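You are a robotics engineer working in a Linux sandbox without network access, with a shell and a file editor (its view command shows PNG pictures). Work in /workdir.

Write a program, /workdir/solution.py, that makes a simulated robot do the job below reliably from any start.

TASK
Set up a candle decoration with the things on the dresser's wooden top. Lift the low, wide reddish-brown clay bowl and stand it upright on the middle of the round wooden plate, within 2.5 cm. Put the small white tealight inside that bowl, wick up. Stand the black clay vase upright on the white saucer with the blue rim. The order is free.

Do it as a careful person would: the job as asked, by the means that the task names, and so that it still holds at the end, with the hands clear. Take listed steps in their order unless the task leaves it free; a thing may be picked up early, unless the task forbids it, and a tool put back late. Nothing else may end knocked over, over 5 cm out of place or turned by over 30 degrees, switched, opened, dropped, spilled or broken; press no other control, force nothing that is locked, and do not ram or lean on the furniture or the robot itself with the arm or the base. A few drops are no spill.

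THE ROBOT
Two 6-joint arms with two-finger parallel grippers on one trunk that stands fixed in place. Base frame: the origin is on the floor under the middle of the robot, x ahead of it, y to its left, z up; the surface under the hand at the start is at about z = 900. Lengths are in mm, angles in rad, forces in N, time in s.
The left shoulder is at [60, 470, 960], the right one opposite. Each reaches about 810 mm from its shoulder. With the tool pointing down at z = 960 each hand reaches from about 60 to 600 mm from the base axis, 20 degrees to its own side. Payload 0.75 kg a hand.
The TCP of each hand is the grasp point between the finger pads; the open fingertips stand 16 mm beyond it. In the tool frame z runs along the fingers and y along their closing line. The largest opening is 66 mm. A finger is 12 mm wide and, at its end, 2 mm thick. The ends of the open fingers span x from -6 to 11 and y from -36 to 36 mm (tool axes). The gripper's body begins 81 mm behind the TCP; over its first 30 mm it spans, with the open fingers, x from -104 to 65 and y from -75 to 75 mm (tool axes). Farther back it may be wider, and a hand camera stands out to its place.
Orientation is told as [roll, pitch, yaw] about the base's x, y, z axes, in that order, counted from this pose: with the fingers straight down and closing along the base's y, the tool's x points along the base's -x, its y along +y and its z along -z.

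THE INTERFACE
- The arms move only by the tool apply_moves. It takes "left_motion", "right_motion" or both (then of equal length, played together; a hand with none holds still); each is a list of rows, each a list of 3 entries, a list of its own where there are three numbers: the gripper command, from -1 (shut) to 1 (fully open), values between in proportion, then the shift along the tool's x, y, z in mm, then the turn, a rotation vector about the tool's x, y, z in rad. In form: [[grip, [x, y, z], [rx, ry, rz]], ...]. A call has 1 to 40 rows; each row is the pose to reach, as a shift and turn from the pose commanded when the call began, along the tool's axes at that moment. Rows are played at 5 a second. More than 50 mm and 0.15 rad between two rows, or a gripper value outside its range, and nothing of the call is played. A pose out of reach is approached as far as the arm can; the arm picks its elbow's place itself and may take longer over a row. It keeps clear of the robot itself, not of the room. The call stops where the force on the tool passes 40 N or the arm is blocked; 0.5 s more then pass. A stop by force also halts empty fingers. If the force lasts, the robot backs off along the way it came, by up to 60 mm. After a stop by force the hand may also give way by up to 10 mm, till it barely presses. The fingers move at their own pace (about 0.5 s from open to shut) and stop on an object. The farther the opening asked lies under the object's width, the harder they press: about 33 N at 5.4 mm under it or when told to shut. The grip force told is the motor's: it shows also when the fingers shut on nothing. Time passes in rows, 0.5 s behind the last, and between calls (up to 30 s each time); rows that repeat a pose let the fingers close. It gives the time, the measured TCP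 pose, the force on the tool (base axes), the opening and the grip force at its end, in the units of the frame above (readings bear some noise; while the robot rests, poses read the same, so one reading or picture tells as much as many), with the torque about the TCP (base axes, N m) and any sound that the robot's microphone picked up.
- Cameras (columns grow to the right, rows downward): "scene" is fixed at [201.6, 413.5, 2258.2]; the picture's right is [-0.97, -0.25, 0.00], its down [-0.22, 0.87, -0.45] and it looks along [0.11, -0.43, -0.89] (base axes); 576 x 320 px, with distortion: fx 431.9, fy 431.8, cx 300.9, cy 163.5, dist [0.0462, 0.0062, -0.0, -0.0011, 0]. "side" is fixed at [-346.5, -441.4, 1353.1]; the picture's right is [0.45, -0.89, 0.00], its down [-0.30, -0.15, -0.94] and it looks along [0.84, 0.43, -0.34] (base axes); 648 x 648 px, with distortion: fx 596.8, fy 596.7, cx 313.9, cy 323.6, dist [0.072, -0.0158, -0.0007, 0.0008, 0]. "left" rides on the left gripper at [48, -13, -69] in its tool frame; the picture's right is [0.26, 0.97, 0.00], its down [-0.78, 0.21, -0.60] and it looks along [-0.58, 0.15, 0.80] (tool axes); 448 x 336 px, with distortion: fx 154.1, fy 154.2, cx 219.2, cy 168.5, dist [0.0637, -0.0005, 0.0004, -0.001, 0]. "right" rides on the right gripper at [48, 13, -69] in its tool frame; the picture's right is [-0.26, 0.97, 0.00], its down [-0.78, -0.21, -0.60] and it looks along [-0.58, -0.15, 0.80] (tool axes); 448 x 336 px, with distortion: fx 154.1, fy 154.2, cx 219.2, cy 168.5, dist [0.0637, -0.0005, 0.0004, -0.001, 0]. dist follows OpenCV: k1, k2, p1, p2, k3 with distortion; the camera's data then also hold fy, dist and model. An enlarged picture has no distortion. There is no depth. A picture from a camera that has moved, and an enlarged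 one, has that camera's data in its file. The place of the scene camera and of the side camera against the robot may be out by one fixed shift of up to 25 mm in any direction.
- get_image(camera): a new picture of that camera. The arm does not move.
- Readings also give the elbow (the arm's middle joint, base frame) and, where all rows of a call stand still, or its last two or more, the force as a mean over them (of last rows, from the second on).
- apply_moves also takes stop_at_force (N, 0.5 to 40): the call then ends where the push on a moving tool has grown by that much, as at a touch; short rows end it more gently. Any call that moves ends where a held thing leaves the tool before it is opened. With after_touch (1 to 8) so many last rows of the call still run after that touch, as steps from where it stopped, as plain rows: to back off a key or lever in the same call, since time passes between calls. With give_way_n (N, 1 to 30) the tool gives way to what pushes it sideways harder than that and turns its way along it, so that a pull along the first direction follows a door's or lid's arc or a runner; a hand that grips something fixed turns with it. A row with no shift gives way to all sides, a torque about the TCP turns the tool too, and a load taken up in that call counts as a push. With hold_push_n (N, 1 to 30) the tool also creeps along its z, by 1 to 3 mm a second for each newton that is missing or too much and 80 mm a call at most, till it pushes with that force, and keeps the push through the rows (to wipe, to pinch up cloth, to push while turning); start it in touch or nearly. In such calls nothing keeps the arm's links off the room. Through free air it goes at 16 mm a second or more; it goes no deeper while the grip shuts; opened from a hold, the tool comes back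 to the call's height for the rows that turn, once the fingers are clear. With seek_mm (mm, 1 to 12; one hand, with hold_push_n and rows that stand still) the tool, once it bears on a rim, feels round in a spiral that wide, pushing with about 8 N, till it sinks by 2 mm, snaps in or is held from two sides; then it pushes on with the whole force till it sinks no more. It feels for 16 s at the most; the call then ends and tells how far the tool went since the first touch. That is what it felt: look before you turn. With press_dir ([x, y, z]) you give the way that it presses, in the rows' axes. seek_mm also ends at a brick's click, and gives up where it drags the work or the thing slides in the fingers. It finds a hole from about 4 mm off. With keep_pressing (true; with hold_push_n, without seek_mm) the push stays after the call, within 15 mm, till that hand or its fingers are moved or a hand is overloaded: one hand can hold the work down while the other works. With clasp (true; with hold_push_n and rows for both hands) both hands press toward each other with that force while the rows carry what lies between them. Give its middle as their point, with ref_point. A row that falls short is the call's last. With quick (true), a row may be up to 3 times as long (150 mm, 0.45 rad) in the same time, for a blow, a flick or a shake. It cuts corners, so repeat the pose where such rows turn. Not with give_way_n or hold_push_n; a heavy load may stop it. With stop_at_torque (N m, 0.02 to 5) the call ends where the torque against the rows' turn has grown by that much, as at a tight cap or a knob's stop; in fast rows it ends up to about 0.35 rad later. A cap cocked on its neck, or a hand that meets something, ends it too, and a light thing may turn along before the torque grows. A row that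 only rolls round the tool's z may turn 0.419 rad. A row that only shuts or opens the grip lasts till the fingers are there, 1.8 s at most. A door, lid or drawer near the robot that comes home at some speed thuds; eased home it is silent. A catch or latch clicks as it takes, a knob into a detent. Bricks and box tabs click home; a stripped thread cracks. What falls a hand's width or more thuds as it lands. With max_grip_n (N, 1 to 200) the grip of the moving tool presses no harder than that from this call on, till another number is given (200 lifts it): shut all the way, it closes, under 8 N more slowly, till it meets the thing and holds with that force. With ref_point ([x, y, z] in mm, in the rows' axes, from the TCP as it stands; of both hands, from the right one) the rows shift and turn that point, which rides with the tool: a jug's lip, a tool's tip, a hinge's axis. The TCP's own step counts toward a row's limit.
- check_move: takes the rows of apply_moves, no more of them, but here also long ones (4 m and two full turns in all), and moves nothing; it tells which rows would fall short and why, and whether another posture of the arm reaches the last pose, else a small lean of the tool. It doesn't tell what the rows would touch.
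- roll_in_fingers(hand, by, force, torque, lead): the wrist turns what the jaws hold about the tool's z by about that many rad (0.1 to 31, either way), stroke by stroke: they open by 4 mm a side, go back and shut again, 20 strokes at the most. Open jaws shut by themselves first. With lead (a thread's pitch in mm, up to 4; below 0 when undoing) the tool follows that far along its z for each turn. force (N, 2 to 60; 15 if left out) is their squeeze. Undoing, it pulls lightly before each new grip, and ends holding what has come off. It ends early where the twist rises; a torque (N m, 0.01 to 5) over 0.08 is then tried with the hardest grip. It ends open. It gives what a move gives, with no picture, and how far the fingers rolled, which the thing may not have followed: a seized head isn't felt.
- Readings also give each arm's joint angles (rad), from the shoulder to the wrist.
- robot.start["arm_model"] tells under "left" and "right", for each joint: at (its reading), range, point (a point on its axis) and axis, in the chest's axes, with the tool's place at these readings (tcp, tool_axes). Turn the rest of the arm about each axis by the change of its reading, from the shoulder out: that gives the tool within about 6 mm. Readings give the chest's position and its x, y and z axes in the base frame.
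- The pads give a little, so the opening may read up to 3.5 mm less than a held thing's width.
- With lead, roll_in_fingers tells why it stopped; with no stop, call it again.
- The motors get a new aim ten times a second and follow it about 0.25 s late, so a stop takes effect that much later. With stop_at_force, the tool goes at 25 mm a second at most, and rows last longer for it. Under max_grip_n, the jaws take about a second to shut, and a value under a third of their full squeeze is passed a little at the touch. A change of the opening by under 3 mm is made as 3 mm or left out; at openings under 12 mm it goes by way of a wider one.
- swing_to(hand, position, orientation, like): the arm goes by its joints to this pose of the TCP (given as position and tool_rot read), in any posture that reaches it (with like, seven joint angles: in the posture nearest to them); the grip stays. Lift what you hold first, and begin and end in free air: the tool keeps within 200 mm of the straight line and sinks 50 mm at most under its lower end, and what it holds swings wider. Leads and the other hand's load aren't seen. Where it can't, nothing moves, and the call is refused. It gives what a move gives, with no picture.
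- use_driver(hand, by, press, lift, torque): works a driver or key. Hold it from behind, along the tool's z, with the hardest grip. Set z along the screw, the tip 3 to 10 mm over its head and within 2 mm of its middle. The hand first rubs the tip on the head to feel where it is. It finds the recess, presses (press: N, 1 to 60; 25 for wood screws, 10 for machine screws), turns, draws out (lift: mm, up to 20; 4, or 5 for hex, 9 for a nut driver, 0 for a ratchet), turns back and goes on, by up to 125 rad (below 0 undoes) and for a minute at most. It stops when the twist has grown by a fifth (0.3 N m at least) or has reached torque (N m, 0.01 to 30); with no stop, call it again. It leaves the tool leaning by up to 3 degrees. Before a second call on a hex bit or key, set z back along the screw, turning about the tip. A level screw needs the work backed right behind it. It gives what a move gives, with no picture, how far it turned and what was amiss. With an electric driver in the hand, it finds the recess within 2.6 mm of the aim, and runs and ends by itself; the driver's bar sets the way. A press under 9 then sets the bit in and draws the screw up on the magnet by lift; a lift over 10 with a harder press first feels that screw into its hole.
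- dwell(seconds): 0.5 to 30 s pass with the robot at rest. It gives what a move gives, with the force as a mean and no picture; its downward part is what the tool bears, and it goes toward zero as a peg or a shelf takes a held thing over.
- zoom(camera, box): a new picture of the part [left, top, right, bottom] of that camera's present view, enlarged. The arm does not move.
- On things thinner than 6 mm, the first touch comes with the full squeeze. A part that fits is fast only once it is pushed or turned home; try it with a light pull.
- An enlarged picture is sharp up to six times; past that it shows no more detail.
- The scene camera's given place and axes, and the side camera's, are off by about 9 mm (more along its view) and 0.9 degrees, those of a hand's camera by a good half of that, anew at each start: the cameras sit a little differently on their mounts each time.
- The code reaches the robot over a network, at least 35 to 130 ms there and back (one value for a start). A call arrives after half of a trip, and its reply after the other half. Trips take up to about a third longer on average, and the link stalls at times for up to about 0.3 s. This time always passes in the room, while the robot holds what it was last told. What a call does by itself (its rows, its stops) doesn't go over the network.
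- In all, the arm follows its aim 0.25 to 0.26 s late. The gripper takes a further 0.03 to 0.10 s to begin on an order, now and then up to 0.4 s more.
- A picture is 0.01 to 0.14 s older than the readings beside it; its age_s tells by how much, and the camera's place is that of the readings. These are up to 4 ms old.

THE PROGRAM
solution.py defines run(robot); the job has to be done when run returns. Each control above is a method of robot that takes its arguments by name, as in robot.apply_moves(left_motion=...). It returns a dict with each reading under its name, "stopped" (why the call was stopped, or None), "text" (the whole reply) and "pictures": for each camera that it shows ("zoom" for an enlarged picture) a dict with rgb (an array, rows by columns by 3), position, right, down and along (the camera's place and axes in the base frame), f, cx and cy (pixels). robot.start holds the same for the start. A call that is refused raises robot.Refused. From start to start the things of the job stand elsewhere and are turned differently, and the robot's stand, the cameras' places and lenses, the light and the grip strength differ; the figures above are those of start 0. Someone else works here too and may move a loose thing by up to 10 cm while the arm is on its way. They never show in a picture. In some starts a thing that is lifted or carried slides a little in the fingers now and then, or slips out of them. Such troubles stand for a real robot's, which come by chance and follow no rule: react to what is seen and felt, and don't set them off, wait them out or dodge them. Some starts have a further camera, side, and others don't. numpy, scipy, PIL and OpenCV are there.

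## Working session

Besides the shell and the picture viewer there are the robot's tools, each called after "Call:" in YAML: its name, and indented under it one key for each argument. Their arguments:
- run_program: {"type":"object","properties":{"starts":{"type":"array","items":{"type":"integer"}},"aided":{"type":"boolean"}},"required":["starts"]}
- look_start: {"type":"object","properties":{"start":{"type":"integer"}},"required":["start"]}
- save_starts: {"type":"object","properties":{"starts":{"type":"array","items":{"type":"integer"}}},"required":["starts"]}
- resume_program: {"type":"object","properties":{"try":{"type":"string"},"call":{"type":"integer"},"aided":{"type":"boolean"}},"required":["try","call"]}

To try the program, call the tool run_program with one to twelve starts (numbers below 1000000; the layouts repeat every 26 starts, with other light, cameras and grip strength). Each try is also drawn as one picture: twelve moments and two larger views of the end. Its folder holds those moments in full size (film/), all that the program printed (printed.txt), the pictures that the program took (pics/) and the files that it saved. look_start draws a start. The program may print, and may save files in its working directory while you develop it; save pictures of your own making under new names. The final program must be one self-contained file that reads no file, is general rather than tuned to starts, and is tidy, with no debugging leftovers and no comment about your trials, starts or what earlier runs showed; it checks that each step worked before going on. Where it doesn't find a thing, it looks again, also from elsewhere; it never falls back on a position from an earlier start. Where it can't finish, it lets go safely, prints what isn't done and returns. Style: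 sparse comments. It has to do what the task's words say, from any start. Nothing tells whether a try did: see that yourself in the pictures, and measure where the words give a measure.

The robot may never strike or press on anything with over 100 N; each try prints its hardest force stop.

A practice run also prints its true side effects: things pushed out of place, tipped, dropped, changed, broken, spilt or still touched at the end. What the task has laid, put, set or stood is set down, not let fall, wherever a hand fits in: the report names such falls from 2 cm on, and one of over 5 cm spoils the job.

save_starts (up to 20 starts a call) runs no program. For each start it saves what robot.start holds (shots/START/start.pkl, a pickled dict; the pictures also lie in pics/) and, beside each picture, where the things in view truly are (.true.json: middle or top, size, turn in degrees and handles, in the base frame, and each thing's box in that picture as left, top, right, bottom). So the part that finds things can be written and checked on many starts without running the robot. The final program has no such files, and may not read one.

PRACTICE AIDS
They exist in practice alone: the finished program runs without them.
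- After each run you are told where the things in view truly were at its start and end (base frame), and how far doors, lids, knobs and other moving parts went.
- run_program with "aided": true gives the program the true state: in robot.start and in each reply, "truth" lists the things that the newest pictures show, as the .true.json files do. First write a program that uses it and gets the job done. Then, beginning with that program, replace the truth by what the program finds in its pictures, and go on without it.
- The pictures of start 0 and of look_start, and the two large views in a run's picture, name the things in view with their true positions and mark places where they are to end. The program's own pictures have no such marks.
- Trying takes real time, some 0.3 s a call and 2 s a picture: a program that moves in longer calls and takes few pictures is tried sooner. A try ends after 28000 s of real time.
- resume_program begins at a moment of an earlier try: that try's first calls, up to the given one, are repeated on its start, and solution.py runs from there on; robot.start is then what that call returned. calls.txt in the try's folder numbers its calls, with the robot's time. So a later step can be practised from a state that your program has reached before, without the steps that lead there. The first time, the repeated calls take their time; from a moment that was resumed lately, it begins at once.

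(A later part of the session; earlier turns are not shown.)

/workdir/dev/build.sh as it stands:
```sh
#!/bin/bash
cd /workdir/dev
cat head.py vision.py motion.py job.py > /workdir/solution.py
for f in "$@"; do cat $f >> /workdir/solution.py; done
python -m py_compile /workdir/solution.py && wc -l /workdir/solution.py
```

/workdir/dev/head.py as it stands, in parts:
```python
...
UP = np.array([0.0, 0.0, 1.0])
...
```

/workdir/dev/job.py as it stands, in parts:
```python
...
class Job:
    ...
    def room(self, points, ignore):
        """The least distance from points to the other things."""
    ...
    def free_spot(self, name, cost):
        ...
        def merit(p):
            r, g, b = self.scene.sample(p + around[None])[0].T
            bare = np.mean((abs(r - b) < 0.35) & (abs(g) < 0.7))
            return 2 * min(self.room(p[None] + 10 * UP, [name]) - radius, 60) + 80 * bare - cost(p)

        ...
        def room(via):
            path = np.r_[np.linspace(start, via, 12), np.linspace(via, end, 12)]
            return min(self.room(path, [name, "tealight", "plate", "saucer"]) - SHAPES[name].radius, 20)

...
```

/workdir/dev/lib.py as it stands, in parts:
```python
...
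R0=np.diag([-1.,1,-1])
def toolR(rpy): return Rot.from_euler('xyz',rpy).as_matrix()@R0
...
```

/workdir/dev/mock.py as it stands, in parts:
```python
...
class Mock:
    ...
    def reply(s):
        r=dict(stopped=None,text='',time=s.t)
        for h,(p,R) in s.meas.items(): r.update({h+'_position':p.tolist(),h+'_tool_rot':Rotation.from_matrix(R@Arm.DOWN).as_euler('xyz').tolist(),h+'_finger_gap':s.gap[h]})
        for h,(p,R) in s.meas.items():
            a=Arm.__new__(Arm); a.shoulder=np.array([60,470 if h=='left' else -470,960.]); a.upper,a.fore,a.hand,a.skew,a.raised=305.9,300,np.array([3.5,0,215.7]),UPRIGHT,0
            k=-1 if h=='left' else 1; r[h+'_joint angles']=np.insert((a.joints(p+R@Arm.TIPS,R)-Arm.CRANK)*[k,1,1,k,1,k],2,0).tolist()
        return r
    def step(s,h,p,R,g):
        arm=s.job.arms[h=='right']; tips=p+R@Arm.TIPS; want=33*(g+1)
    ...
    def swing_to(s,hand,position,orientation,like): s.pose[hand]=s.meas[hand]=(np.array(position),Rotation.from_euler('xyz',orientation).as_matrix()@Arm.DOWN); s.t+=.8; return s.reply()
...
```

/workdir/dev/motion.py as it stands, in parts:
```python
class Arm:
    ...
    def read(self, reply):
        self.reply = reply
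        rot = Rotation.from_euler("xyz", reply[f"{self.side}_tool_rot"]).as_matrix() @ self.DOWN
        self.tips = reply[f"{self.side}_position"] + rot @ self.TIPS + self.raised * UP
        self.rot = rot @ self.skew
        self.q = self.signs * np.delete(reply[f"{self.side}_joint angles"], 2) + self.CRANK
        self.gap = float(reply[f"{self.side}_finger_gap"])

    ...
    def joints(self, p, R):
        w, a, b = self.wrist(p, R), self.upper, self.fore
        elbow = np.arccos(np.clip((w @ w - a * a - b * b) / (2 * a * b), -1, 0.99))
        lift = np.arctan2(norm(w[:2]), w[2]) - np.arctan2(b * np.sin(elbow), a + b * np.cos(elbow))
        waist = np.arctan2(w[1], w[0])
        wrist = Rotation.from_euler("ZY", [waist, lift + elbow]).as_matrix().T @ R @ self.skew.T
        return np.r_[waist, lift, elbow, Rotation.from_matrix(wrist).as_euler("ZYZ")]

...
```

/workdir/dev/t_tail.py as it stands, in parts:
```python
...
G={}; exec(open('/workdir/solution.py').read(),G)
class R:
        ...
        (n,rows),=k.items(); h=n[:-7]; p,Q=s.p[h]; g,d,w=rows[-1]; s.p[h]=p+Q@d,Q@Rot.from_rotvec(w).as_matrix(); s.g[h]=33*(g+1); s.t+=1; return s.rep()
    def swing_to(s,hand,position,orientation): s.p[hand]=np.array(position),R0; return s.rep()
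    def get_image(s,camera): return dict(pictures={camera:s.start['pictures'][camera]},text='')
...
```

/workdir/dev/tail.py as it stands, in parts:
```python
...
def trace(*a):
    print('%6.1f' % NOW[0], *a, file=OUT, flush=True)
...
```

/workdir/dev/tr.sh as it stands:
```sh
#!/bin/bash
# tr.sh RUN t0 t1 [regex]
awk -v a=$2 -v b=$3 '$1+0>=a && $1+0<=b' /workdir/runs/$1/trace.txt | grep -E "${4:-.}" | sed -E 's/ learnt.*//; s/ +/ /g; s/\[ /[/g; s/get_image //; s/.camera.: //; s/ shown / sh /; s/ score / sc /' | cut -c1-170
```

```bash
cd /workdir/dev && python - <<'E'
s=open('job.py').read()
s=s.replace("self.room(p[None] + 10 * UP, [name])","self.room(p + np.outer([10, 30, 70], UP), [name])")
open('job.py','w').write(s)
s=open('t_tail.py').read()
s=s.replace("        return r\n","""        for h,(p,R) in s.p.items():
            A=G['Arm']; a=A.__new__(A); a.shoulder=np.array([60,470 if h=='left' else -470,960.]); a.upper,a.fore,a.hand,a.skew,a.raised=305.9,300,np.array([3.5,0,215.7]),np.eye(3),0
            k=-1 if h=='left' else 1; r[h+'_joint angles']=np.insert((a.joints(p+R@A.TIPS,R)-A.CRANK)*[k,1,1,k,1,k],2,0).tolist()
        return r
""").replace("def swing_to(s,hand,position,orientation): s.p[hand]=np.array(position),R0;","def swing_to(s,hand,position,orientation,like): s.p[hand]=np.array(position),toolR(orientation);")
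open('t_tail.py','w').write(s)
E
python mock.py 0 5 10 11 16 3 17 21 | cut -c1-190; ./build.sh tail.py; python t_tail.py | tail -5; head -20 /tmp/smoke/trace.txt | cut -c1-250
```

```text
0 3 [0, 1, 2] 229s 21p put_d-rt put_i-lt stand-rb stand-rv | 
5 3 [0, 1, 2] 237s 21p put_d-rt put_i-lt stand-rb stand-rv | -wrist=-598(put_d-rt)
10 3 [0, 1, 2] 227s 21p put_d-rt put_i-lt stand-rb stand-rv | 
11 3 [0, 3, 4] 214s 21p put_d-rt put_i-lt stand-rb stand-rv | 
16 3 [0, 3, 3] 204s 21p put_d-rt put_i-lt stand-rb stand-rv | 
3 3 [0, 3, 2] 213s 21p put_i-lt put_d-lb stand-rb stand-rv | 
17 3 [0, 2, 1] 220s 21p put_i-lt put_d-lb stand-rb stand-rv | 
21 3 [0, 1, 1] 194s 21p put_i-lt put_d-lb stand-rb stand-rv | 
993 /workdir/solution.py
the tealight is not where it was
the tealight is not where it was
the tealight is not where it was
aborted
end 23
   0.0 ## survey {'tealight', 'vase', 'saucer', 'bowl', 'plate'}
   1.0 go l [ 279.7  470.4 1125. ] tilt 1 roll 0 w 440 miss [ 2.4  0.  -1.8] F 0 gap 66.0 learnt [[0, 0, 0, 0, 0, 0], [0, 0, 0, 0, 0, 0]] way [0, -1, 1, 0, 1, 0] missed [0, 13, -4, 0, 0, 0] q [0.0, -0.23, 1.52, 0.0, 1.84, 0.0] None
   2.0 go l [ 189.7  470.  1125. ] tilt 0 roll 0 w 403 miss [ 0.4  0.  -0.3] F 0 gap 66.0 learnt [[0, 10, -1, 0, 0, 0], [0, 3, -3, 0, 0, 0]] way [0, -1, 1, 0, 1, -1] missed [0, 3, -1, 0, 0, 0] q [-0.0, -0.5, 1.68, 0.0, 1.95, -0.0] None
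   2.0 pic 0 get_image {'camera': 'left'}
   2.0 mount left [ 48.5 -14.3 -88.7] 0.65
   3.0 go r [ 203.1 -303.1 1125. ] tilt 1 roll 49 w 439 miss [ 1.4  1.9 -1.8] F 0 gap 66.0 learnt [[0, 0, 0, 0, 0, 0], [0, 0, 0, 0, 0, 0]] way [-1, -1, 1, 1, 1, -1] missed [0, 13, -4, 0, 0, -1] q [0.85, -0.24, 1.52, 0.0, 1.84, 0.85] None
   4.0 go r [ 189.7 -470.  1125. ] tilt 0 roll 0 w 403 miss [ 0.4  0.1 -0.3] F 0 gap 66.0 learnt [[0, 10, -1, 0, 0, -1], [0, 3, -3, 0, 0, 0]] way [-1, -1, 1, 0, 1, -1] missed [1, 3, -1, 0, 0, 1] q [-0.0, -0.5, 1.69, 0.0, 1.95, -0.0] None
   4.0 pic 1 get_image {'camera': 'right'}
   4.0 mount right [ 42.9  11.7 -90.2] 0.81
   4.0 pic 2 zoom {'camera': 'scene', 'box': [38, 21, 576, 320]}
   4.0    seen tealight [298.6  32.3 898.7] lean [0. 0.] shown 1.00 fit 1.00 score 1.00 err 
   4.0    seen vase [ 448.8 -470.3  896.4] lean [-0.1  0. ] shown 1.00 fit 0.99 score 0.99 err 
   4.0    seen saucer [ 354.2 -332.1  918.9] lean [-0. -0.] shown 1.00 fit 1.00 score 1.00 err 
   4.0    seen bowl [436.4  56.1 890.9] lean [-0.2  0.1] shown 1.00 fit 0.57 score 0.56 err 
   4.0    seen plate [ 499.3 -182.6  896.2] lean [-0.  0.] shown 1.00 fit 0.82 score 0.82 err 
   4.0 ## put_in_bowl left
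   4.0 ## take left tealight [436.4  56.1 900. ]
   5.0 go l [ 165.1  276.9 1125. ] tilt 0 roll 0 w 445 miss [-1.4  2.9 -4.6] F 0 gap 66.0 learnt [[0, 12, -1, 0, 0, 0], [0, 4, -3, 0, 0, 0]] way [-1, 1, -1, 0, -1, 0] missed [2, -4, 19, 0, 0, 1] q [-1.07, -0.21, 1.49, 0.0, 1.85, -0.0] None
   7.0 go l [ 298.6   32.3 1020. ] tilt 0 roll 0 w 573 miss [-0.8 -0.2  0.5] F 0 gap 66.0 learnt [[2, 11, 13, 0, 0, 0], [1, 1, 1, 0, 0, 0]] way [1, 1, -1, 0, -1, 0] missed [-1, 0, -1, 0, 1, 0] q [-1.07, 0.74, 0.66, -0.0, 1.74, -0.0] None
   7.0 pic 3 get_image {'camera': 'left'}
```

Call:
run_program:
  starts: [2,6]
  aided: true

```text
start 2: the program ran to its end; ended at 165 s after 76 calls; force stops 2, the hardest at 40 N; side effects: none; picture: runs/012_start2/film.png
truly, at the start (base frame, mm): clay bowl middle [558.0, 220.0, 934.0], turned -90.0 degrees; wooden plate middle [618.0, 0.0, 908.0], turned -90.0 degrees; tealight middle [453.0, 171.0, 908.0], turned -72.0 degrees; clay bowl top [558.0, 220.0, 905.0], turned -90.0 degrees; black clay vase middle [608.0, -260.0, 993.0], turned -90.0 degrees; saucer middle [384.0, -37.0, 908.0], turned 179.0 degrees; coin middle [478.0, -300.0, 901.0], turned -90.0 degrees; spare mate gourd middle [598.0, -68.0, 1363.0], turned -90.0 degrees; radio volume knob middle [612.0, 604.0, 956.0], turned to 0.0 degrees (shut 0.0, open 270.0); coin middle [498.0, -335.0, 901.0], turned -90.0 degrees; radio tuning knob middle [605.0, 558.0, 956.0], turned to 0.0 degrees (shut 0.0, open 270.0); spare mate gourd middle [595.0, 33.0, 1363.0], turned -89.0 degrees; coin middle [478.0, -370.0, 901.0], turned -90.0 degrees; dresser top drawer middle [497.0, -10.0, 747.0], slid to 0.0 (shut 0.0, open 310.0); wine tumbler middle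 [608.0, 711.0, 1359.0], turned -89.0 degrees; wine tumbler middle [608.0, 617.0, 1359.0], turned -110.0 degrees
truly, at the end (base frame, mm): clay bowl middle [617.0, 7.0, 950.0], turned -105.0 degrees; wooden plate middle [618.0, 0.0, 908.0], turned -90.0 degrees; tealight middle [616.0, 6.0, 929.0], turned -121.0 degrees; clay bowl top [617.0, 7.0, 921.0], turned -105.0 degrees; black clay vase middle [608.0, -260.0, 993.0], turned -90.0 degrees; saucer middle [384.0, -37.0, 908.0], turned 179.0 degrees; coin middle [478.0, -300.0, 901.0], turned -90.0 degrees; coin middle [498.0, -335.0, 901.0], turned -90.0 degrees; button tin lid middle [658.0, -450.0, 1024.0], turned to -0.0 degrees (shut 0.0, open 100.0); coin middle [478.0, -370.0, 901.0], turned -90.0 degrees; coin middle [498.0, -405.0, 901.0], turned -90.0 degrees; button tin middle [660.0, -450.0, 960.0], turned -90.0 degrees; coffee cup middle [602.0, -340.0, 1345.0], turned -90.0 degrees; spare mate gourd middle [598.0, -68.0, 1363.0], turned -90.0 degrees; spare mate gourd middle [595.0, 33.0, 1363.0], turned -89.0 degrees; dresser top drawer middle [497.0, -10.0, 747.0], slid to 0.0 (shut 0.0, open 310.0)
truly, parts that move: radio volume knob turns from 0 (shut) to 270 (open) degrees: 0 at the start, 0 to 0 on the way, 0 at the end; radio tuning knob turns from 0 (shut) to 270 (open) degrees: 0 at the start, 0 to 0 on the way, 0 at the end; dresser top drawer slides from 0 (shut) to 310 (open) mm: 0 at the start, 0 to 0 on the way, 0 at the end; dresser third drawer slides from 0 (shut) to 310 (open) mm: 0 at the start, 0 to 0 on the way, 0 at the end; button tin lid turns from 0 (shut) to 100 (open) degrees: -0 at the start, -0 to -0 on the way, -0 at the end; coin tin lid turns from 0 (shut)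 to 100 (open) degrees: -0 at the start, -0 to -0 on the way, -0 at the end
 in <genexpr>
    inside, outside = (self.sample(places[part, None] + (X + s * N) @ spin) for s in (-reach, reach))
                       ~~~~~~~~~~~^^^^^^^^^^^^^^^^^^^^^^^^^^^^^^^^^^^^^^^^^
  File "solution.py", line 155, in sample
    return cv2.remap(self.logs, np.float32(self.project(X)), None, cv2.INTER_LINEAR, borderValue=(np.nan,) * 3)
           ~~~~~~~~~^^^^^^^^^^^^^^^^^^^^^^^^^^^^^^^^^^^^^^^^^^^^^^^^^^^^^^^^^^^^^^^^^^^^^^^^^^^^^^^^^^^^^^^^^^^
cv2.error: OpenCV(4.12.0) /io/opencv/modules/imgproc/src/imgwarp.cpp:1703: error: (-215:Assertion failed) !_map1.empty() in function 'remap'


end 164.8

start 6: the program ran to its end; ended at 159 s after 73 calls; force stops 0; side effects: none; picture: runs/012_start6/film.png
truly, at the start (base frame, mm): clay bowl middle [444.0, 78.0, 934.0], turned 156.0 degrees; wooden plate middle [510.0, -157.0, 908.0], turned -90.0 degrees; tealight middle [308.0, 54.0, 908.0], turned -43.0 degrees; clay bowl top [444.0, 78.0, 905.0], turned 156.0 degrees; black clay vase middle [463.0, -444.0, 993.0], turned -18.0 degrees; saucer middle [370.0, -307.0, 908.0], turned -90.0 degrees; radio volume knob middle [504.0, 447.0, 956.0], turned to 0.0 degrees (shut 0.0, open 270.0); radio tuning knob middle [497.0, 401.0, 956.0], turned to 0.0 degrees (shut 0.0, open 270.0); radio middle [562.0, 491.0, 996.0], turned -98.0 degrees; felt polishing block middle [450.0, 263.0, 917.0], turned -90.0 degrees; coin middle [370.0, -457.0, 901.0], turned -90.0 degrees; open tin of wax middle [610.0, 263.0, 911.0], turned -90.0 degrees; spare mate gourd middle [548.0, -168.0, 1363.0], turned -90.0 degrees; coin middle [390.0, -492.0, 901.0], turned -90.0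 degrees; spare mate gourd middle [545.0, -67.0, 1363.0], turned -89.0 degrees; coin middle [370.0, -527.0, 901.0], turned -90.0 degrees
truly, at the end (base frame, mm): clay bowl middle [515.0, -162.0, 950.0], turned 124.0 degrees; wooden plate middle [510.0, -157.0, 908.0], turned -90.0 degrees; tealight middle [517.0, -163.0, 929.0], turned -65.0 degrees; clay bowl top [515.0, -162.0, 921.0], turned 124.0 degrees; black clay vase middle [463.0, -444.0, 993.0], turned -18.0 degrees; saucer middle [370.0, -307.0, 908.0], turned -90.0 degrees; coin middle [370.0, -457.0, 901.0], turned -90.0 degrees; coin middle [390.0, -492.0, 901.0], turned -90.0 degrees; coin middle [370.0, -527.0, 901.0], turned -90.0 degrees; coin middle [390.0, -562.0, 901.0], turned -90.0 degrees; button tin lid middle [608.0, -550.0, 1024.0], turned to -0.0 degrees (shut 0.0, open 100.0); button tin middle [610.0, -550.0, 960.0], turned -90.0 degrees; coffee cup middle [552.0, -440.0, 1345.0], turned -90.0 degrees; coin tin lid middle [608.0, -690.0, 1024.0], turned to -0.0 degrees (shut 0.0, open 100.0); coffee cup middle [553.0, -556.0, 1345.0], turned -91.0 degrees; coin tin middle [610.0, -690.0, 960.0], turned -90.0 degrees
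truly, parts that move: radio volume knob turns from 0 (shut) to 270 (open) degrees: 0 at the start, 0 to 0 on the way, 0 at the end; radio tuning knob turns from 0 (shut) to 270 (open) degrees: 0 at the start, 0 to 0 on the way, 0 at the end; button tin lid turns from 0 (shut) to 100 (open) degrees: -0 at the start, -0 to -0 on the way, -0 at the end; dresser top drawer slides from 0 (shut) to 310 (open) mm: 0 at the start, 0 to 0 on the way, 0 at the end; dresser third drawer slides from 0 (shut) to 310 (open) mm: 0 at the start, 0 to 0 on the way, 0 at the end; coin tin lid turns from 0 (shut) to 100 (open) degrees: -0 at the start, -0 to -0 on the way, -0 at the end
solution.py:65: RuntimeWarning: invalid value encountered in divide
  u = 1 - (ends[i] - s) / lengths[i]
 in <genexpr>
    inside, outside = (self.sample(places[part, None] + (X + s * N) @ spin) for s in (-reach, reach))
                       ~~~~~~~~~~~^^^^^^^^^^^^^^^^^^^^^^^^^^^^^^^^^^^^^^^^^
  File "solution.py", line 155, in sample
    return cv2.remap(self.logs, np.float32(self.project(X)), None, cv2.INTER_LINEAR, borderValue=(np.nan,) * 3)
           ~~~~~~~~~^^^^^^^^^^^^^^^^^^^^^^^^^^^^^^^^^^^^^^^^^^^^^^^^^^^^^^^^^^^^^^^^^^^^^^^^^^^^^^^^^^^^^^^^^^^
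cv2.error: OpenCV(4.12.0) /io/opencv/modules/imgproc/src/imgwarp.cpp:1703: error: (-215:Assertion failed) !_map1.empty() in function 'remap'


end 158.7
```

```bash
cd /workdir && dev/tr.sh 012_start2 0 400 | grep -vE " pic | mount | level " | cut -c1-150 | head -120
```

```text
 0.0 true bowl [558.0, 220.0, 934.0] 0 [900.0, 967.0]
 0.0 true plate [618.0, 0.0, 908.0] 0 [900.0, 916.0]
 0.0 true tealight [453.0, 171.0, 908.0] 0 [900.0, 916.0]
 0.0 true vase [608.0, -260.0, 993.0] 0 [900.0, 1086.0]
 0.0 true saucer [384.0, -37.0, 908.0] 0 [900.0, 916.0]
 1.7 ## survey {'saucer', 'bowl', 'vase', 'plate', 'tealight'}
 3.0 go l [204.3 636. 1125. ] tilt -2 roll 49 w 443 miss [-1.8 -2. 3.9] F 13 gap 66.0
 6.4 go l [190. 469.9 1125. ] tilt 0 roll 0 w 403 miss [1. 0.3 -0.8] F 13 gap 66.0
 13.5 go r [165.8 -277.2 1125. ] tilt -1 roll 61 w 442 miss [-0.9 -3. 2.6] F 12 gap 66.0
 17.6 go r [190. -470.1 1125. ] tilt 0 roll 0 w 403 miss [3.9 -0.4 -0.5] F 10 gap 66.0
 17.6 seen saucer [377.8 -56.2 907.9] lean [-0. -0.] sh 1.00 fit 0.89 sc 0.89 err [-6.2 -19.2 7.9]
 17.6 seen bowl [557.2 197.7 891. ] lean [-0. 0.1] sh 1.00 fit 0.56 sc 0.55 err [-0.8 -22.3 -9. ]
 17.6 seen vase [599.9 -283.7 895. ] lean [-0.1 0.1] sh 1.00 fit 0.81 sc 0.79 err [-8.1 -23.7 -5. ]
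 17.6 seen plate [615.1 -24.9 891.8] lean [0. -0.] sh 1.00 fit 0.68 sc 0.68 err [-2.9 -24.9 -8.2]
 17.6 seen tealight [448.4 148.3 905.9] lean [0. 0.] sh 1.00 fit 1.00 sc 1.00 err [-4.6 -22.7 5.9]
 17.6 ## put_in_bowl left
 17.6 ## take left tealight [557.2 197.7 900. ]
 22.1 go l [229.5 329.6 1125. ] tilt 0 roll -45 w 441 miss [1. -1. -2.] F 13 gap 66.0
 29.5 go l [448.4 148.3 1020. ] tilt 0 roll -45 w 577 miss [1.8 0.1 3.1] F 20 gap 66.0
 29.5 seen tealight [455.4 166.6 900.5] lean [2.2 -0.4] sh 1.00 fit 1.00 sc 1.00 err [2.4 -4.4 0.5]
 30.9 fingers l 60 -> 59.8 0.0 miss [1.2 0.5 3. ]
 34.0 go l [454.6 162. 960. ] tilt 0 roll -45 w 551 miss [-0.5 0.5 -0.3] F 17 gap 59.8
 34.0 seen tealight [454.3 164.7 899. ] lean [0.8 -0.7] sh 1.00 fit 1.00 sc 1.00 err [1.3 -6.3 -1. ]
 35.8 go l [453.6 163.8 910. ] tilt 0 roll -45 w 531 miss [-0.6 -1.4 -0. ] F 7 gap 59.8
 38.2 true tealight [453.0, 169.0, 908.0] 0 [900.0, 916.0]
 38.2 fingers l 0 -> 35.7 30.5 miss [-0.5 -1.3 0.3]
 40.1 true tealight [454.0, 169.0, 947.0] 0 [939.0, 956.0]
 40.1 go l [454.1 165.1 947.7] tilt 0 roll -45 w 544 miss [-0.9 -0.2 -1.5] F 10 gap 35.7
 42.7 true tealight [453.0, 168.0, 1000.0] 0 [992.0, 1008.0]
 42.7 go l [455.1 165.3 1004.8] tilt 0 roll -45 w 567 miss [1. 1.3 3.3] F 14 gap 35.7
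 47.5 true tealight [559.0, 216.0, 1003.0] 7 [992.0, 1014.0]
 47.5 go l [562.3 213.4 1007.6] tilt 7 roll 0 w 594 miss [1.4 0.7 1.4] F 27 gap 35.7
 47.5 true tealight [560.0, 216.0, 1002.0] 7 [991.0, 1013.0]
 47.5 seen tealight [561. 211.4 995.6] lean [-2.1 -9.3] sh 0.64 fit 0.94 sc 0.76 err [1. -4.6 4.6]
 47.5 seen bowl [558.1 213.2 900.5] lean [-1.8 -0.1] sh 0.84 fit 0.82 sc 0.70 err [0.1 -6.8 0.5]
 50.3 true tealight [556.0, 220.0, 979.0] 4 [969.0, 989.0]
 50.3 go l [557.9 216.4 983. ] tilt 2 roll 0 w 594 miss [0.8 0.1 1.9] F 36 gap 35.7
 51.7 true tealight [558.0, 221.0, 988.0] 5 [978.0, 999.0]
 51.7 go l [557.9 216.4 983. ] tilt 2 roll 0 w 596 miss [-1.3 -0.7 -7.7] F 29 gap 35.7
 52.6 true tealight [556.0, 219.0, 974.0] 4 [964.0, 984.0]
 52.6 go l [557.9 216.4 983. ] tilt 2 roll 0 w 593 miss [0.5 1. 7. ] F 19 gap 35.7
 52.6 true tealight [555.0, 219.0, 974.0] 4 [964.0, 984.0]
 52.6 seen tealight [556.3 214.8 965.6] lean [-1.6 -2.1] sh 0.65 fit 1.00 sc 0.82 err [1.3 -4.2 1.6]
 52.6 seen bowl [558.1 216.9 898.9] lean [0.4 0.7] sh 0.86 fit 0.92 sc 0.84 err [0.1 -3.1 -1.1]
 55.5 true tealight [557.0, 219.0, 954.0] 3 [945.0, 963.0]
 55.5 go l [559. 216.3 955. ] tilt 0 roll 0 w 595 miss [0. 0.6 -2.1] F 8 gap 35.7
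 57.1 true tealight [557.0, 220.0, 956.0] 3 [947.0, 965.0]
 57.1 go l [559. 216.3 955. ] tilt 0 roll 0 w 594 miss [0.3 -0.1 -4. ] F 9 gap 35.7
 58.5 true tealight [556.0, 220.0, 950.0] 3 [941.0, 959.0]
 58.5 go l [559. 216.3 955. ] tilt 0 roll 0 w 594 miss [1. -0.3 2.4] F 36 gap 35.7
 58.5 seen tealight [557. 216.1 942.4] lean [-2.2 -0.9] sh 0.62 fit 1.00 sc 0.80 err [1. -3.9 1.4]
 58.5 seen bowl [557.7 216. 900. ] lean [-0.6 1.2] sh 0.79 fit 0.89 sc 0.80 err [-0.3 -4. -0. ]
 60.4 true tealight [555.0, 222.0, 944.0] 3 [934.0, 953.0]
 60.4 TEXT stopped in row 4 (left hand): the force on the tool passed its limit at 40 N (the readings are from after the stop); the commanded pose is 
 61.2 true tealight [555.0, 223.0, 949.0] 3 [940.0, 959.0]
 61.2 SETBACK the left arm was held up: stopped in row 4 (left hand): the force on the tool passed its limit at 40 N (the readings are from after the 
 62.8 true tealight [558.0, 219.0, 930.0] 4 [921.0, 940.0]
 62.8 go l [559.2 216.3 930. ] tilt 0 roll 0 w 591 miss [-0.2 0.1 -2.6] F 7 gap 35.7
 65.1 true tealight [557.0, 219.0, 913.0] 0 [905.0, 921.0]
 65.1 fingers l 41.2 -> 39.8 0.0 miss [-1.1 0.7 -9.2]
 69.1 go l [558.3 216.7 987. ] tilt 4 roll 0 w 595 miss [0. -0.8 0.2] F 25 gap 39.8
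 70.7 fingers l 66.0 -> 66.0 0.0 miss [-0.8 -0.5 -4.1]
 70.7 seen bowl [560.4 216.8 900.4] lean [0. -0.8] sh 0.91 fit 0.87 sc 0.54 err [2.4 -3.2 0.4]
 70.7 seen tealight [560.1 215.6 904.1] lean [0. -2.5] sh 1.00 fit 1.00 sc 1.00 err [3.1 -3.4 -0.9]
 70.7 ## stand left bowl
 70.7 ## take left bowl [621.3 -11.2 900. ]
 82.8 go l [256.1 370.2 1125. ] tilt 0 roll 0 w 438 miss [-2.6 1.6 1.1] F 16 gap 66.0
 87.1 go l [256.2 370.4 1125. ] tilt 22 roll -90 w 392 miss [1.2 -1.5 -0.6] F 12 gap 66.0
 90.2 go l [485.1 254.2 1050.5] tilt 22 roll -90 w 494 miss [-0.5 -3.1 -2.6] F 20 gap 66.0
 90.2 seen bowl [564. 211.9 905. ] lean [-2.5 -0.7] sh 0.98 fit 0.67 sc 0.50 err [6. -8.1 5. ]
 91.7 fingers l 36 -> 36.0 0.0 miss [-0.7 -3. -3.1]
 93.3 go l [507.8 245.6 994.8] tilt 22 roll -90 w 477 miss [2.6 0.7 1.6] F 8 gap 36.0
 93.3 seen bowl [561.5 218.6 899.6] lean [1.1 -1.4] sh 0.77 fit 0.72 sc 0.50 err [3.5 -1.4 -0.4]
 95.2 go l [519.9 236.7 953. ] tilt 22 roll -90 w 471 miss [0.7 -0.7 -0.2] F 8 gap 36.0
 97.3 true bowl [557.0, 219.0, 934.0] 2 [899.0, 970.0]
 97.3 true tealight [556.0, 218.0, 914.0] 2 [905.0, 923.0]
 97.3 fingers l 0 -> 8.5 31.8 miss [0.6 -0.3 -0.2]
 99.1 true bowl [554.0, 220.0, 965.0] 1 [931.0, 999.0]
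 99.1 true tealight [554.0, 219.0, 944.0] 1 [936.0, 953.0]
 99.1 go l [519.4 237. 991.2] tilt 22 roll -90 w 485 miss [1.6 -1. 6.7] F 13 gap 8.5
 100.2 true bowl [554.0, 221.0, 977.0] 2 [942.0, 1012.0]
 100.2 true tealight [554.0, 221.0, 957.0] 2 [948.0, 965.0]
 100.2 go l [516.8 238.2 997. ] tilt 22 roll -90 w 487 miss [-0.5 -1.2 0.9] F 11 gap 8.5
 108.8 true bowl [593.0, 77.0, 973.0] 2 [937.0, 1009.0]
 108.8 true tealight [592.0, 76.0, 952.0] 2 [944.0, 961.0]
 112.6 true bowl [616.0, -4.0, 976.0] 14 [928.0, 1025.0]
 112.6 true tealight [619.0, -8.0, 956.0] 14 [943.0, 969.0]
 112.6 go l [580.3 23.9 993.8] tilt 35 roll -90 w 595 miss [-1.3 1.2 7.2] F 11 gap 8.5
 115.9 true bowl [616.0, -5.0, 975.0] 14 [927.0, 1023.0]
 115.9 true tealight [618.0, -8.0, 955.0] 14 [942.0, 968.0]
 115.9 go r [230.3 -330.9 1125. ] tilt 48 roll 0 w 317 miss [0.6 0.8 0.7] F 9 gap 66.0
 118.7 true tealight [618.0, -9.0, 955.0] 14 [942.0, 968.0]
 118.7 go r [390. -200.3 1100. ] tilt 48 roll 0 w 393 miss [-1.4 1.8 -0.6] F 12 gap 66.0
 118.7 seen plate [617. -3.4 882. ] lean [-0.6 2. ] sh 1.00 fit 0.80 sc 0.80 err [-1. -3.4 -18. ]
 118.7 seen bowl [626.9 -12.4 943.9] lean [-7.8 -11.3] sh 1.00 fit 0.57 sc 0.48 err [10.9 -7.4 16.9]
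 120.4 true bowl [613.0, 1.0, 972.0] 13 [925.0, 1019.0]
 120.4 true tealight [616.0, -3.0, 952.0] 13 [939.0, 965.0]
 120.4 TEXT stopped in row 3 (left hand): the force on the tool passed its limit at 40 N (the readings are from after the stop); the commanded pose is
 121.3 true bowl [613.0, 1.0, 971.0] 13 [925.0, 1018.0]
 121.3 true tealight [616.0, -3.0, 951.0] 13 [939.0, 964.0]
 121.3 SETBACK the left arm was held up: stopped in row 3 (left hand): the force on the tool passed its limit at 40 N (the readings are from after the
 122.9 true bowl [614.0, 7.0, 977.0] 13 [930.0, 1024.0]
 122.9 true tealight [616.0, 4.0, 957.0] 13 [944.0, 969.0]
 122.9 go l [579.6 32.7 992.6] tilt 33 roll -90 w 594 miss [-0. -0.3 3.8] F 32 gap 8.5
 122.9 seen plate [624. -1.2 899.3] lean [0. 0.1] sh 1.00 fit 0.81 sc 0.81 err [6. -1.2 -0.7]
 122.9 seen bowl [624.9 1.6 945.4] lean [-6.6 -10.2] sh 1.00 fit 0.63 sc 0.57 err [10.9 -5.4 15.4]
 122.9 ## set_down left 22.22331581351417 12
 125.0 true bowl [613.0, 8.0, 968.0] 11 [923.0, 1013.0]
 125.0 true tealight [615.0, 5.0, 948.0] 11 [936.0, 960.0]
 125.0 go l [579.6 32.7 978.5] tilt 32 roll -90 w 594 miss [0.8 -1.4 -1.7] F 10 gap 8.5
 125.8 true bowl [613.0, 9.0, 961.0] 11 [916.0, 1006.0]
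 125.8 true tealight [615.0, 6.0, 940.0] 11 [929.0, 952.0]
 126.7 true bowl [612.0, 9.0, 955.0] 10 [911.0, 999.0]
 126.7 true tealight [614.0, 6.0, 935.0] 10 [923.0, 946.0]
 127.6 true bowl [614.0, 7.0, 955.0] 11 [910.0, 1000.0]
 127.6 true tealight [616.0, 4.0, 935.0] 11 [923.0, 947.0]
 127.6 touch l [580.4 33.1 968. ] lowest 942.5 F [-16. 12. -4.]
 129.9 true bowl [617.0, 7.0, 950.0] 0 [916.0, 983.0]
 129.9 true tealight [616.0, 6.0, 929.0] 0 [921.0, 937.0]
 129.9 fingers l 36 -> 36.4 0.1 miss [-0.4 0.4 -4.7]
```

```bash
cd /workdir && cat > dev/jl.py <<'E'
import sys,re,numpy as np
def rows(run):
    for l in open('/workdir/runs/%s/trace.txt'%run):
        m=re.match(r' *([\d.]+) go (.) .* w (\d+) miss \[(.*?)\] F (\d+) .* learnt (\[\[.*\]\]) way (\[.*?\]) missed (\[.*?\]) q (\[.*?\]) (\w+)',l)
        if m: yield dict(t=float(m[1]),side=m[2],w=int(m[3]),miss=np.array(m[4].split(),float),F=int(m[5]),learnt=np.array(eval(m[6])),way=np.array(eval(m[7])),missed=np.array(eval(m[8])),q=np.array(eval(m[9])),load=m[10])
if __name__=='__main__':
  for r in rows(sys.argv[1]):
    if r['side']!=sys.argv[2]: continue
    q=r['q']; lever=np.sin(np.cumsum(q[[1,2,4]]))@[306,300,75]
    back=r['learnt'][0]+[-1,-max(12,0.135*(lever-180)),-18,0,0,0]; ahead=r['learnt'][1]+[1,0,3,0,0,0]
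    lead=(back+ahead+r['way']*np.maximum(ahead-back,0))/2; lag=lead+r['missed']
    print('%5.1f w%d lev%d fore%3d F%2d z%5.1f '%(r['t'],r['w'],lever,np.degrees(q[1]+q[2]),r['F'],r['miss'][2]),' | '.join('%s%4d%4d'%('-0+'[r['way'][j]+1],lag[j],r['missed'][j]) for j in (0,1,2,4,5)),r['load'][:4])
E
python dev/jl.py 012_start2 l
```

```text
  3.0 w443 lev229 fore 75 F13 z  3.9  0   1   1 | - -26 -14 | +   1  -2 | +   4   4 | 0   1   1 None
  6.4 w403 lev131 fore 67 F13 z -0.8  -  -3  -2 | - -17   5 | +   3   2 | +   3   0 | -   2   2 None
 22.1 w441 lev221 fore 73 F13 z -2.0  -  -5  -3 | +   2   4 | - -12   6 | -  -5  -6 | -  -4  -6 None
 29.5 w577 lev507 fore 79 F20 z  3.1  -  -1   4 | +  -8  -9 | - -10   4 | - -14 -10 | -   0   3 None
 34.0 w551 lev506 fore 92 F17 z -0.3  +   1   0 | - -53  -1 | +   6   1 | -  -7   4 | -  -7  -7 None
 35.8 w531 lev504 fore100 F 7 z -0.0  -  -7  -5 | +  -5   1 | +   5  -1 | -  -7   1 | -  -8  -2 None
 40.1 w544 lev504 fore 94 F10 z -1.5  0  -2   1 | - -51   0 | -  -6   4 | +  -1  -1 | +   0   2 teal
 42.7 w567 lev505 fore 83 F14 z  3.3  +   2   2 | + -10  -5 | - -10  -3 | -  -6   2 | +   0   1 teal
 47.5 w594 lev546 fore 75 F27 z  1.4  +   4   3 | +  -7   2 | - -21 -11 | -  -3   3 | +   7   7 teal
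 50.3 w594 lev551 fore 77 F36 z  1.9  +   5   2 | +  -5   2 | - -26  -8 | +   5   4 | +   4  -1 teal
 51.7 w596 lev550 fore 76 F29 z -7.7  +   2  -3 | 0 -28   4 | -  -6  18 | - -12  -8 | 0  -1  -1 teal
 52.6 w593 lev551 fore 78 F19 z  7.0  -  -3   1 | +  -5   0 | + -17 -23 | -   8  18 | 0   0   2 teal
 55.5 w595 lev560 fore 80 F 8 z -2.1  0   2   2 | +  -7  -2 | -  -6  10 | -  -2  -5 | 0  -1  -1 teal
 57.1 w594 lev558 fore 80 F 9 z -4.0  0   2   2 | - -51   8 | +  -9  -2 | -   0   0 | 0  -2  -2 teal
 58.5 w594 lev559 fore 80 F36 z  2.4  0   0   0 | +  -2   3 | - -22 -13 | -   7   7 | 0  -3  -2 teal
 62.8 w591 lev561 fore 84 F 7 z -2.6  0   0   0 | +  -6  -3 | +   2  14 | -  -5 -11 | +   3   0 teal
 69.1 w595 lev551 fore 77 F25 z  0.2  0   0   0 | - -54  -2 | +   2   3 | -  -6  -3 | 0   0   1 None
 82.8 w438 lev223 fore 74 F16 z  1.1  -  -1   2 | - -27 -11 | +   7   6 | +   6   3 | -   2   8 None
 87.1 w392 lev166 fore 71 F12 z -0.6  +   3  -1 | - -17   7 | +   5  -1 | -  -5  -1 | -  -8  -8 None
 90.2 w494 lev426 fore 89 F20 z -2.6  +  -2  -5 | +  -1   6 | - -13   0 | +   5   1 | -  -1   5 None
 93.3 w477 lev445 fore 99 F 8 z  1.6  +   5   6 | +   1   3 | +  -4  -9 | -  -2   3 | +   4   0 None
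 95.2 w471 lev459 fore105 F 8 z -0.2  -  -2   0 | +  -1  -1 | +   2   4 | - -10  -7 | -   1   3 None
 99.1 w485 lev460 fore 99 F13 z  6.7  0   0   0 | - -51  -9 | - -18  -4 | +   0  -4 | +  -2  -7 bowl
100.2 w487 lev457 fore 97 F11 z  0.9  0   0  -1 | - -52  -3 | - -14   3 | +  -3  -4 | -   0   1 bowl
112.6 w595 lev604 fore 80 F11 z  7.2  -  -3  -1 | + -21 -17 | -  -5  10 | -  -7   3 | -  -4  -4 bowl
122.9 w594 lev599 fore 81 F32 z  3.8  +   4   1 | - -74   1 | + -13 -16 | -   5  13 | -  -4  -1 bowl
125.0 w594 lev601 fore 81 F10 z -1.7  0  -1  -1 | +  -9   7 | - -20  -9 | +   3   2 | 0  -3  -1 bowl
134.1 w596 lev564 fore 72 F 4 z-12.5  0   0   0 | - -56  11 | +   2  13 | +   1  -2 | +   3   4 None
148.6 w387 lev162 fore 70 F11 z -2.4  -  -6  -2 | - -15   5 | +   3   4 | +   5   4 | +  -3  -5 None
153.2 w404 lev128 fore 67 F10 z -2.4  +  -3  -5 | +   9  16 | - -12   2 | +   5   0 | +  -5  -3 None
```

```bash
cd /workdir && python dev/jl.py 012_start6 l; python dev/jl.py 012_start6 r
```

```text
  3.6 w443 lev230 fore 75 F14 z  2.7  0  -7  -7 | - -31 -19 | +   9   6 | +   3   3 | 0  -6  -6 None
  5.0 w402 lev128 fore 67 F12 z  0.5  -   2   5 | - -14  12 | +   2  -5 | +   3   1 | -   0   2 None
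 15.7 w442 lev221 fore 73 F12 z -2.0  -  -2  -3 | +   5   7 | - -15   3 | -  -6  -7 | +   2   3 None
 25.2 w573 lev504 fore 80 F 6 z  2.7  -   0   1 | +  -4  -8 | - -13   2 | -  -4   0 | +   3   2 None
 30.1 w536 lev489 fore 93 F13 z -1.5  +   1   1 | - -41   6 | +   0  -5 | -  -5  -1 | -  -2  -3 None
 31.8 w519 lev490 fore103 F 6 z  1.5  +   3   2 | +  -1   0 | +  -6  -7 | -  -5   0 | -  -3  -2 None
 35.9 w533 lev493 fore 96 F 9 z  0.3  0   2   1 | - -49  -6 | -  -9   8 | +  -2  -3 | 0  -4  -3 teal
 38.0 w557 lev493 fore 85 F10 z  0.1  0   1   0 | - -51  -4 | -  -6   5 | -  -7  -2 | 0  -2  -1 teal
 43.4 w595 lev543 fore 75 F21 z  3.6  +   2   0 | + -12  -9 | -  -5   2 | - -12  -5 | +  -2  -2 teal
 45.2 w594 lev547 fore 77 F12 z -0.9  0  -1  -2 | +   0  11 | + -18 -17 | +   9  12 | -  -4   0 teal
 48.1 w590 lev553 fore 82 F26 z -1.6  0   1   0 | - -54   4 | + -17  -5 | -   5  13 | 0  -2   0 teal
 49.5 w591 lev553 fore 82 F34 z  2.3  0   1   0 | +  -7  -6 | - -10   4 | +   3  -6 | 0  -2   0 teal
 51.1 w591 lev552 fore 81 F17 z -3.3  0   1   0 | - -57  -1 | +  -1  11 | -  -3  -4 | 0  -2   0 teal
 54.7 w582 lev553 fore 87 F18 z -3.2  +   2   1 | - -53   3 | +  -3   4 | -  -2   0 | 0  -1   1 teal
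 62.0 w595 lev548 fore 77 F23 z -1.0  0   0  -1 | - -53   0 | -  -4   0 | -  -4  -2 | +   2   3 None
 74.7 w441 lev226 fore 74 F14 z -1.1  -   3   3 | - -26 -10 | +   7  12 | +   1  -3 | -  -1   2 None
 77.3 w402 lev131 fore 68 F12 z -0.1  +  15  12 | - -15   9 | +   3  -1 | +   2   0 | +   9   7 None
123.4 w324 lev118 fore 69 F13 z -1.0  -   4  -1 | - -12   6 | +   5   2 | - -12  -8 | +   5  -2 None
126.7 w455 lev405 fore 92 F17 z  5.3  0  -2 -10 | +   0   4 | - -19 -18 | +   4   4 | -  -3  -2 None
141.2 w316 lev119 fore 71 F12 z  0.6  +  17   8 | - -12   0 | +   0   0 | +   2  -1 | +  21  16 None
144.9 w404 lev131 fore 67 F14 z -1.3  +   1 -14 | +   5   5 | - -11   4 | +   2   0 | -  -5  -7 None
  7.1 w442 lev227 fore 75 F13 z  1.8  -  -4  -3 | - -22 -10 | +   5   2 | +   1   1 | -  -3  -3 None
 10.5 w402 lev131 fore 68 F10 z  0.6  -   5   9 | - -11   9 | +  -1  -6 | +   4   3 | -   6   9 None
 82.2 w391 lev164 fore 71 F 7 z -0.9  +   6   4 | +   4   4 | +   1   1 | -  -6  -7 | +   8   6 None
 92.3 w582 lev532 fore 76 F 9 z  1.1  +  -2  -7 | +   2  -1 | - -21  -2 | -   3   7 | +  -3  -9 None
 98.5 w589 lev572 fore 81 F11 z  6.4  +   2   1 | +  -3  -5 | +  -9  -9 | -   1   0 | +   1   0 None
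 99.4 w589 lev567 fore 80 F10 z -6.8  0   2   0 | - -35  19 | - -38 -16 | 0  11   9 | 0  -4  -6 None
100.9 w591 lev571 fore 80 F10 z  0.7  0   2   0 | +  -4  -7 | - -25   9 | +   4  -2 | -  -2  -2 None
104.4 w596 lev590 fore 81 F 7 z -2.1  +   2   1 | + -10  -7 | -  -8  19 | -  -6 -10 | +   2   3 None
109.7 w596 lev583 fore 79 F18 z  6.2  +   1  -1 | - -60 -15 | +   8  11 | - -18 -14 | +   2   1 bowl
119.6 w481 lev449 fore 99 F20 z  6.3  -  -2  -3 | - -48 -10 | +   1  -4 | -  -5   9 | +   7   6 bowl
128.5 w502 lev469 fore 96 F22 z -0.7  -  -1  -1 | +  -6   8 | - -19  -8 | +   2   1 | -   0  -3 bowl
130.3 w498 lev469 fore 98 F 6 z  0.6  0  -1  -1 | +  -7   1 | +  -2  -3 | - -12  -5 | +   4  -1 bowl
137.3 w502 lev435 fore 89 F 9 z -3.5  +   4   4 | - -43  -1 | - -10   8 | +  -1  -1 | -  -1  -2 None
148.2 w389 lev171 fore 73 F12 z  0.5  +  -4  -7 | - -13   7 | +  -9  -9 | +  10  10 | +  -8 -11 None
152.6 w273 lev91 fore 72 F11 z -5.2  - -22 -20 | -  -4  10 | +   3  10 | - -23 -14 | - -17 -13 None
153.8 w247 lev144 fore 86 F 8 z -4.2  -   3  19 | +   9  12 | +   3   3 | -  -9  10 | -  15  28 None
156.8 w284 lev212 fore 96 F11 z  2.2  -  10  13 | +   7   1 | - -17  -6 | -  -3   9 | -  14  15 None
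158.7 w314 lev263 fore101 F11 z  2.5  -  -7 -11 | +   7   0 | - -21  -6 | -  -7  -2 | -  -6 -14 None
```

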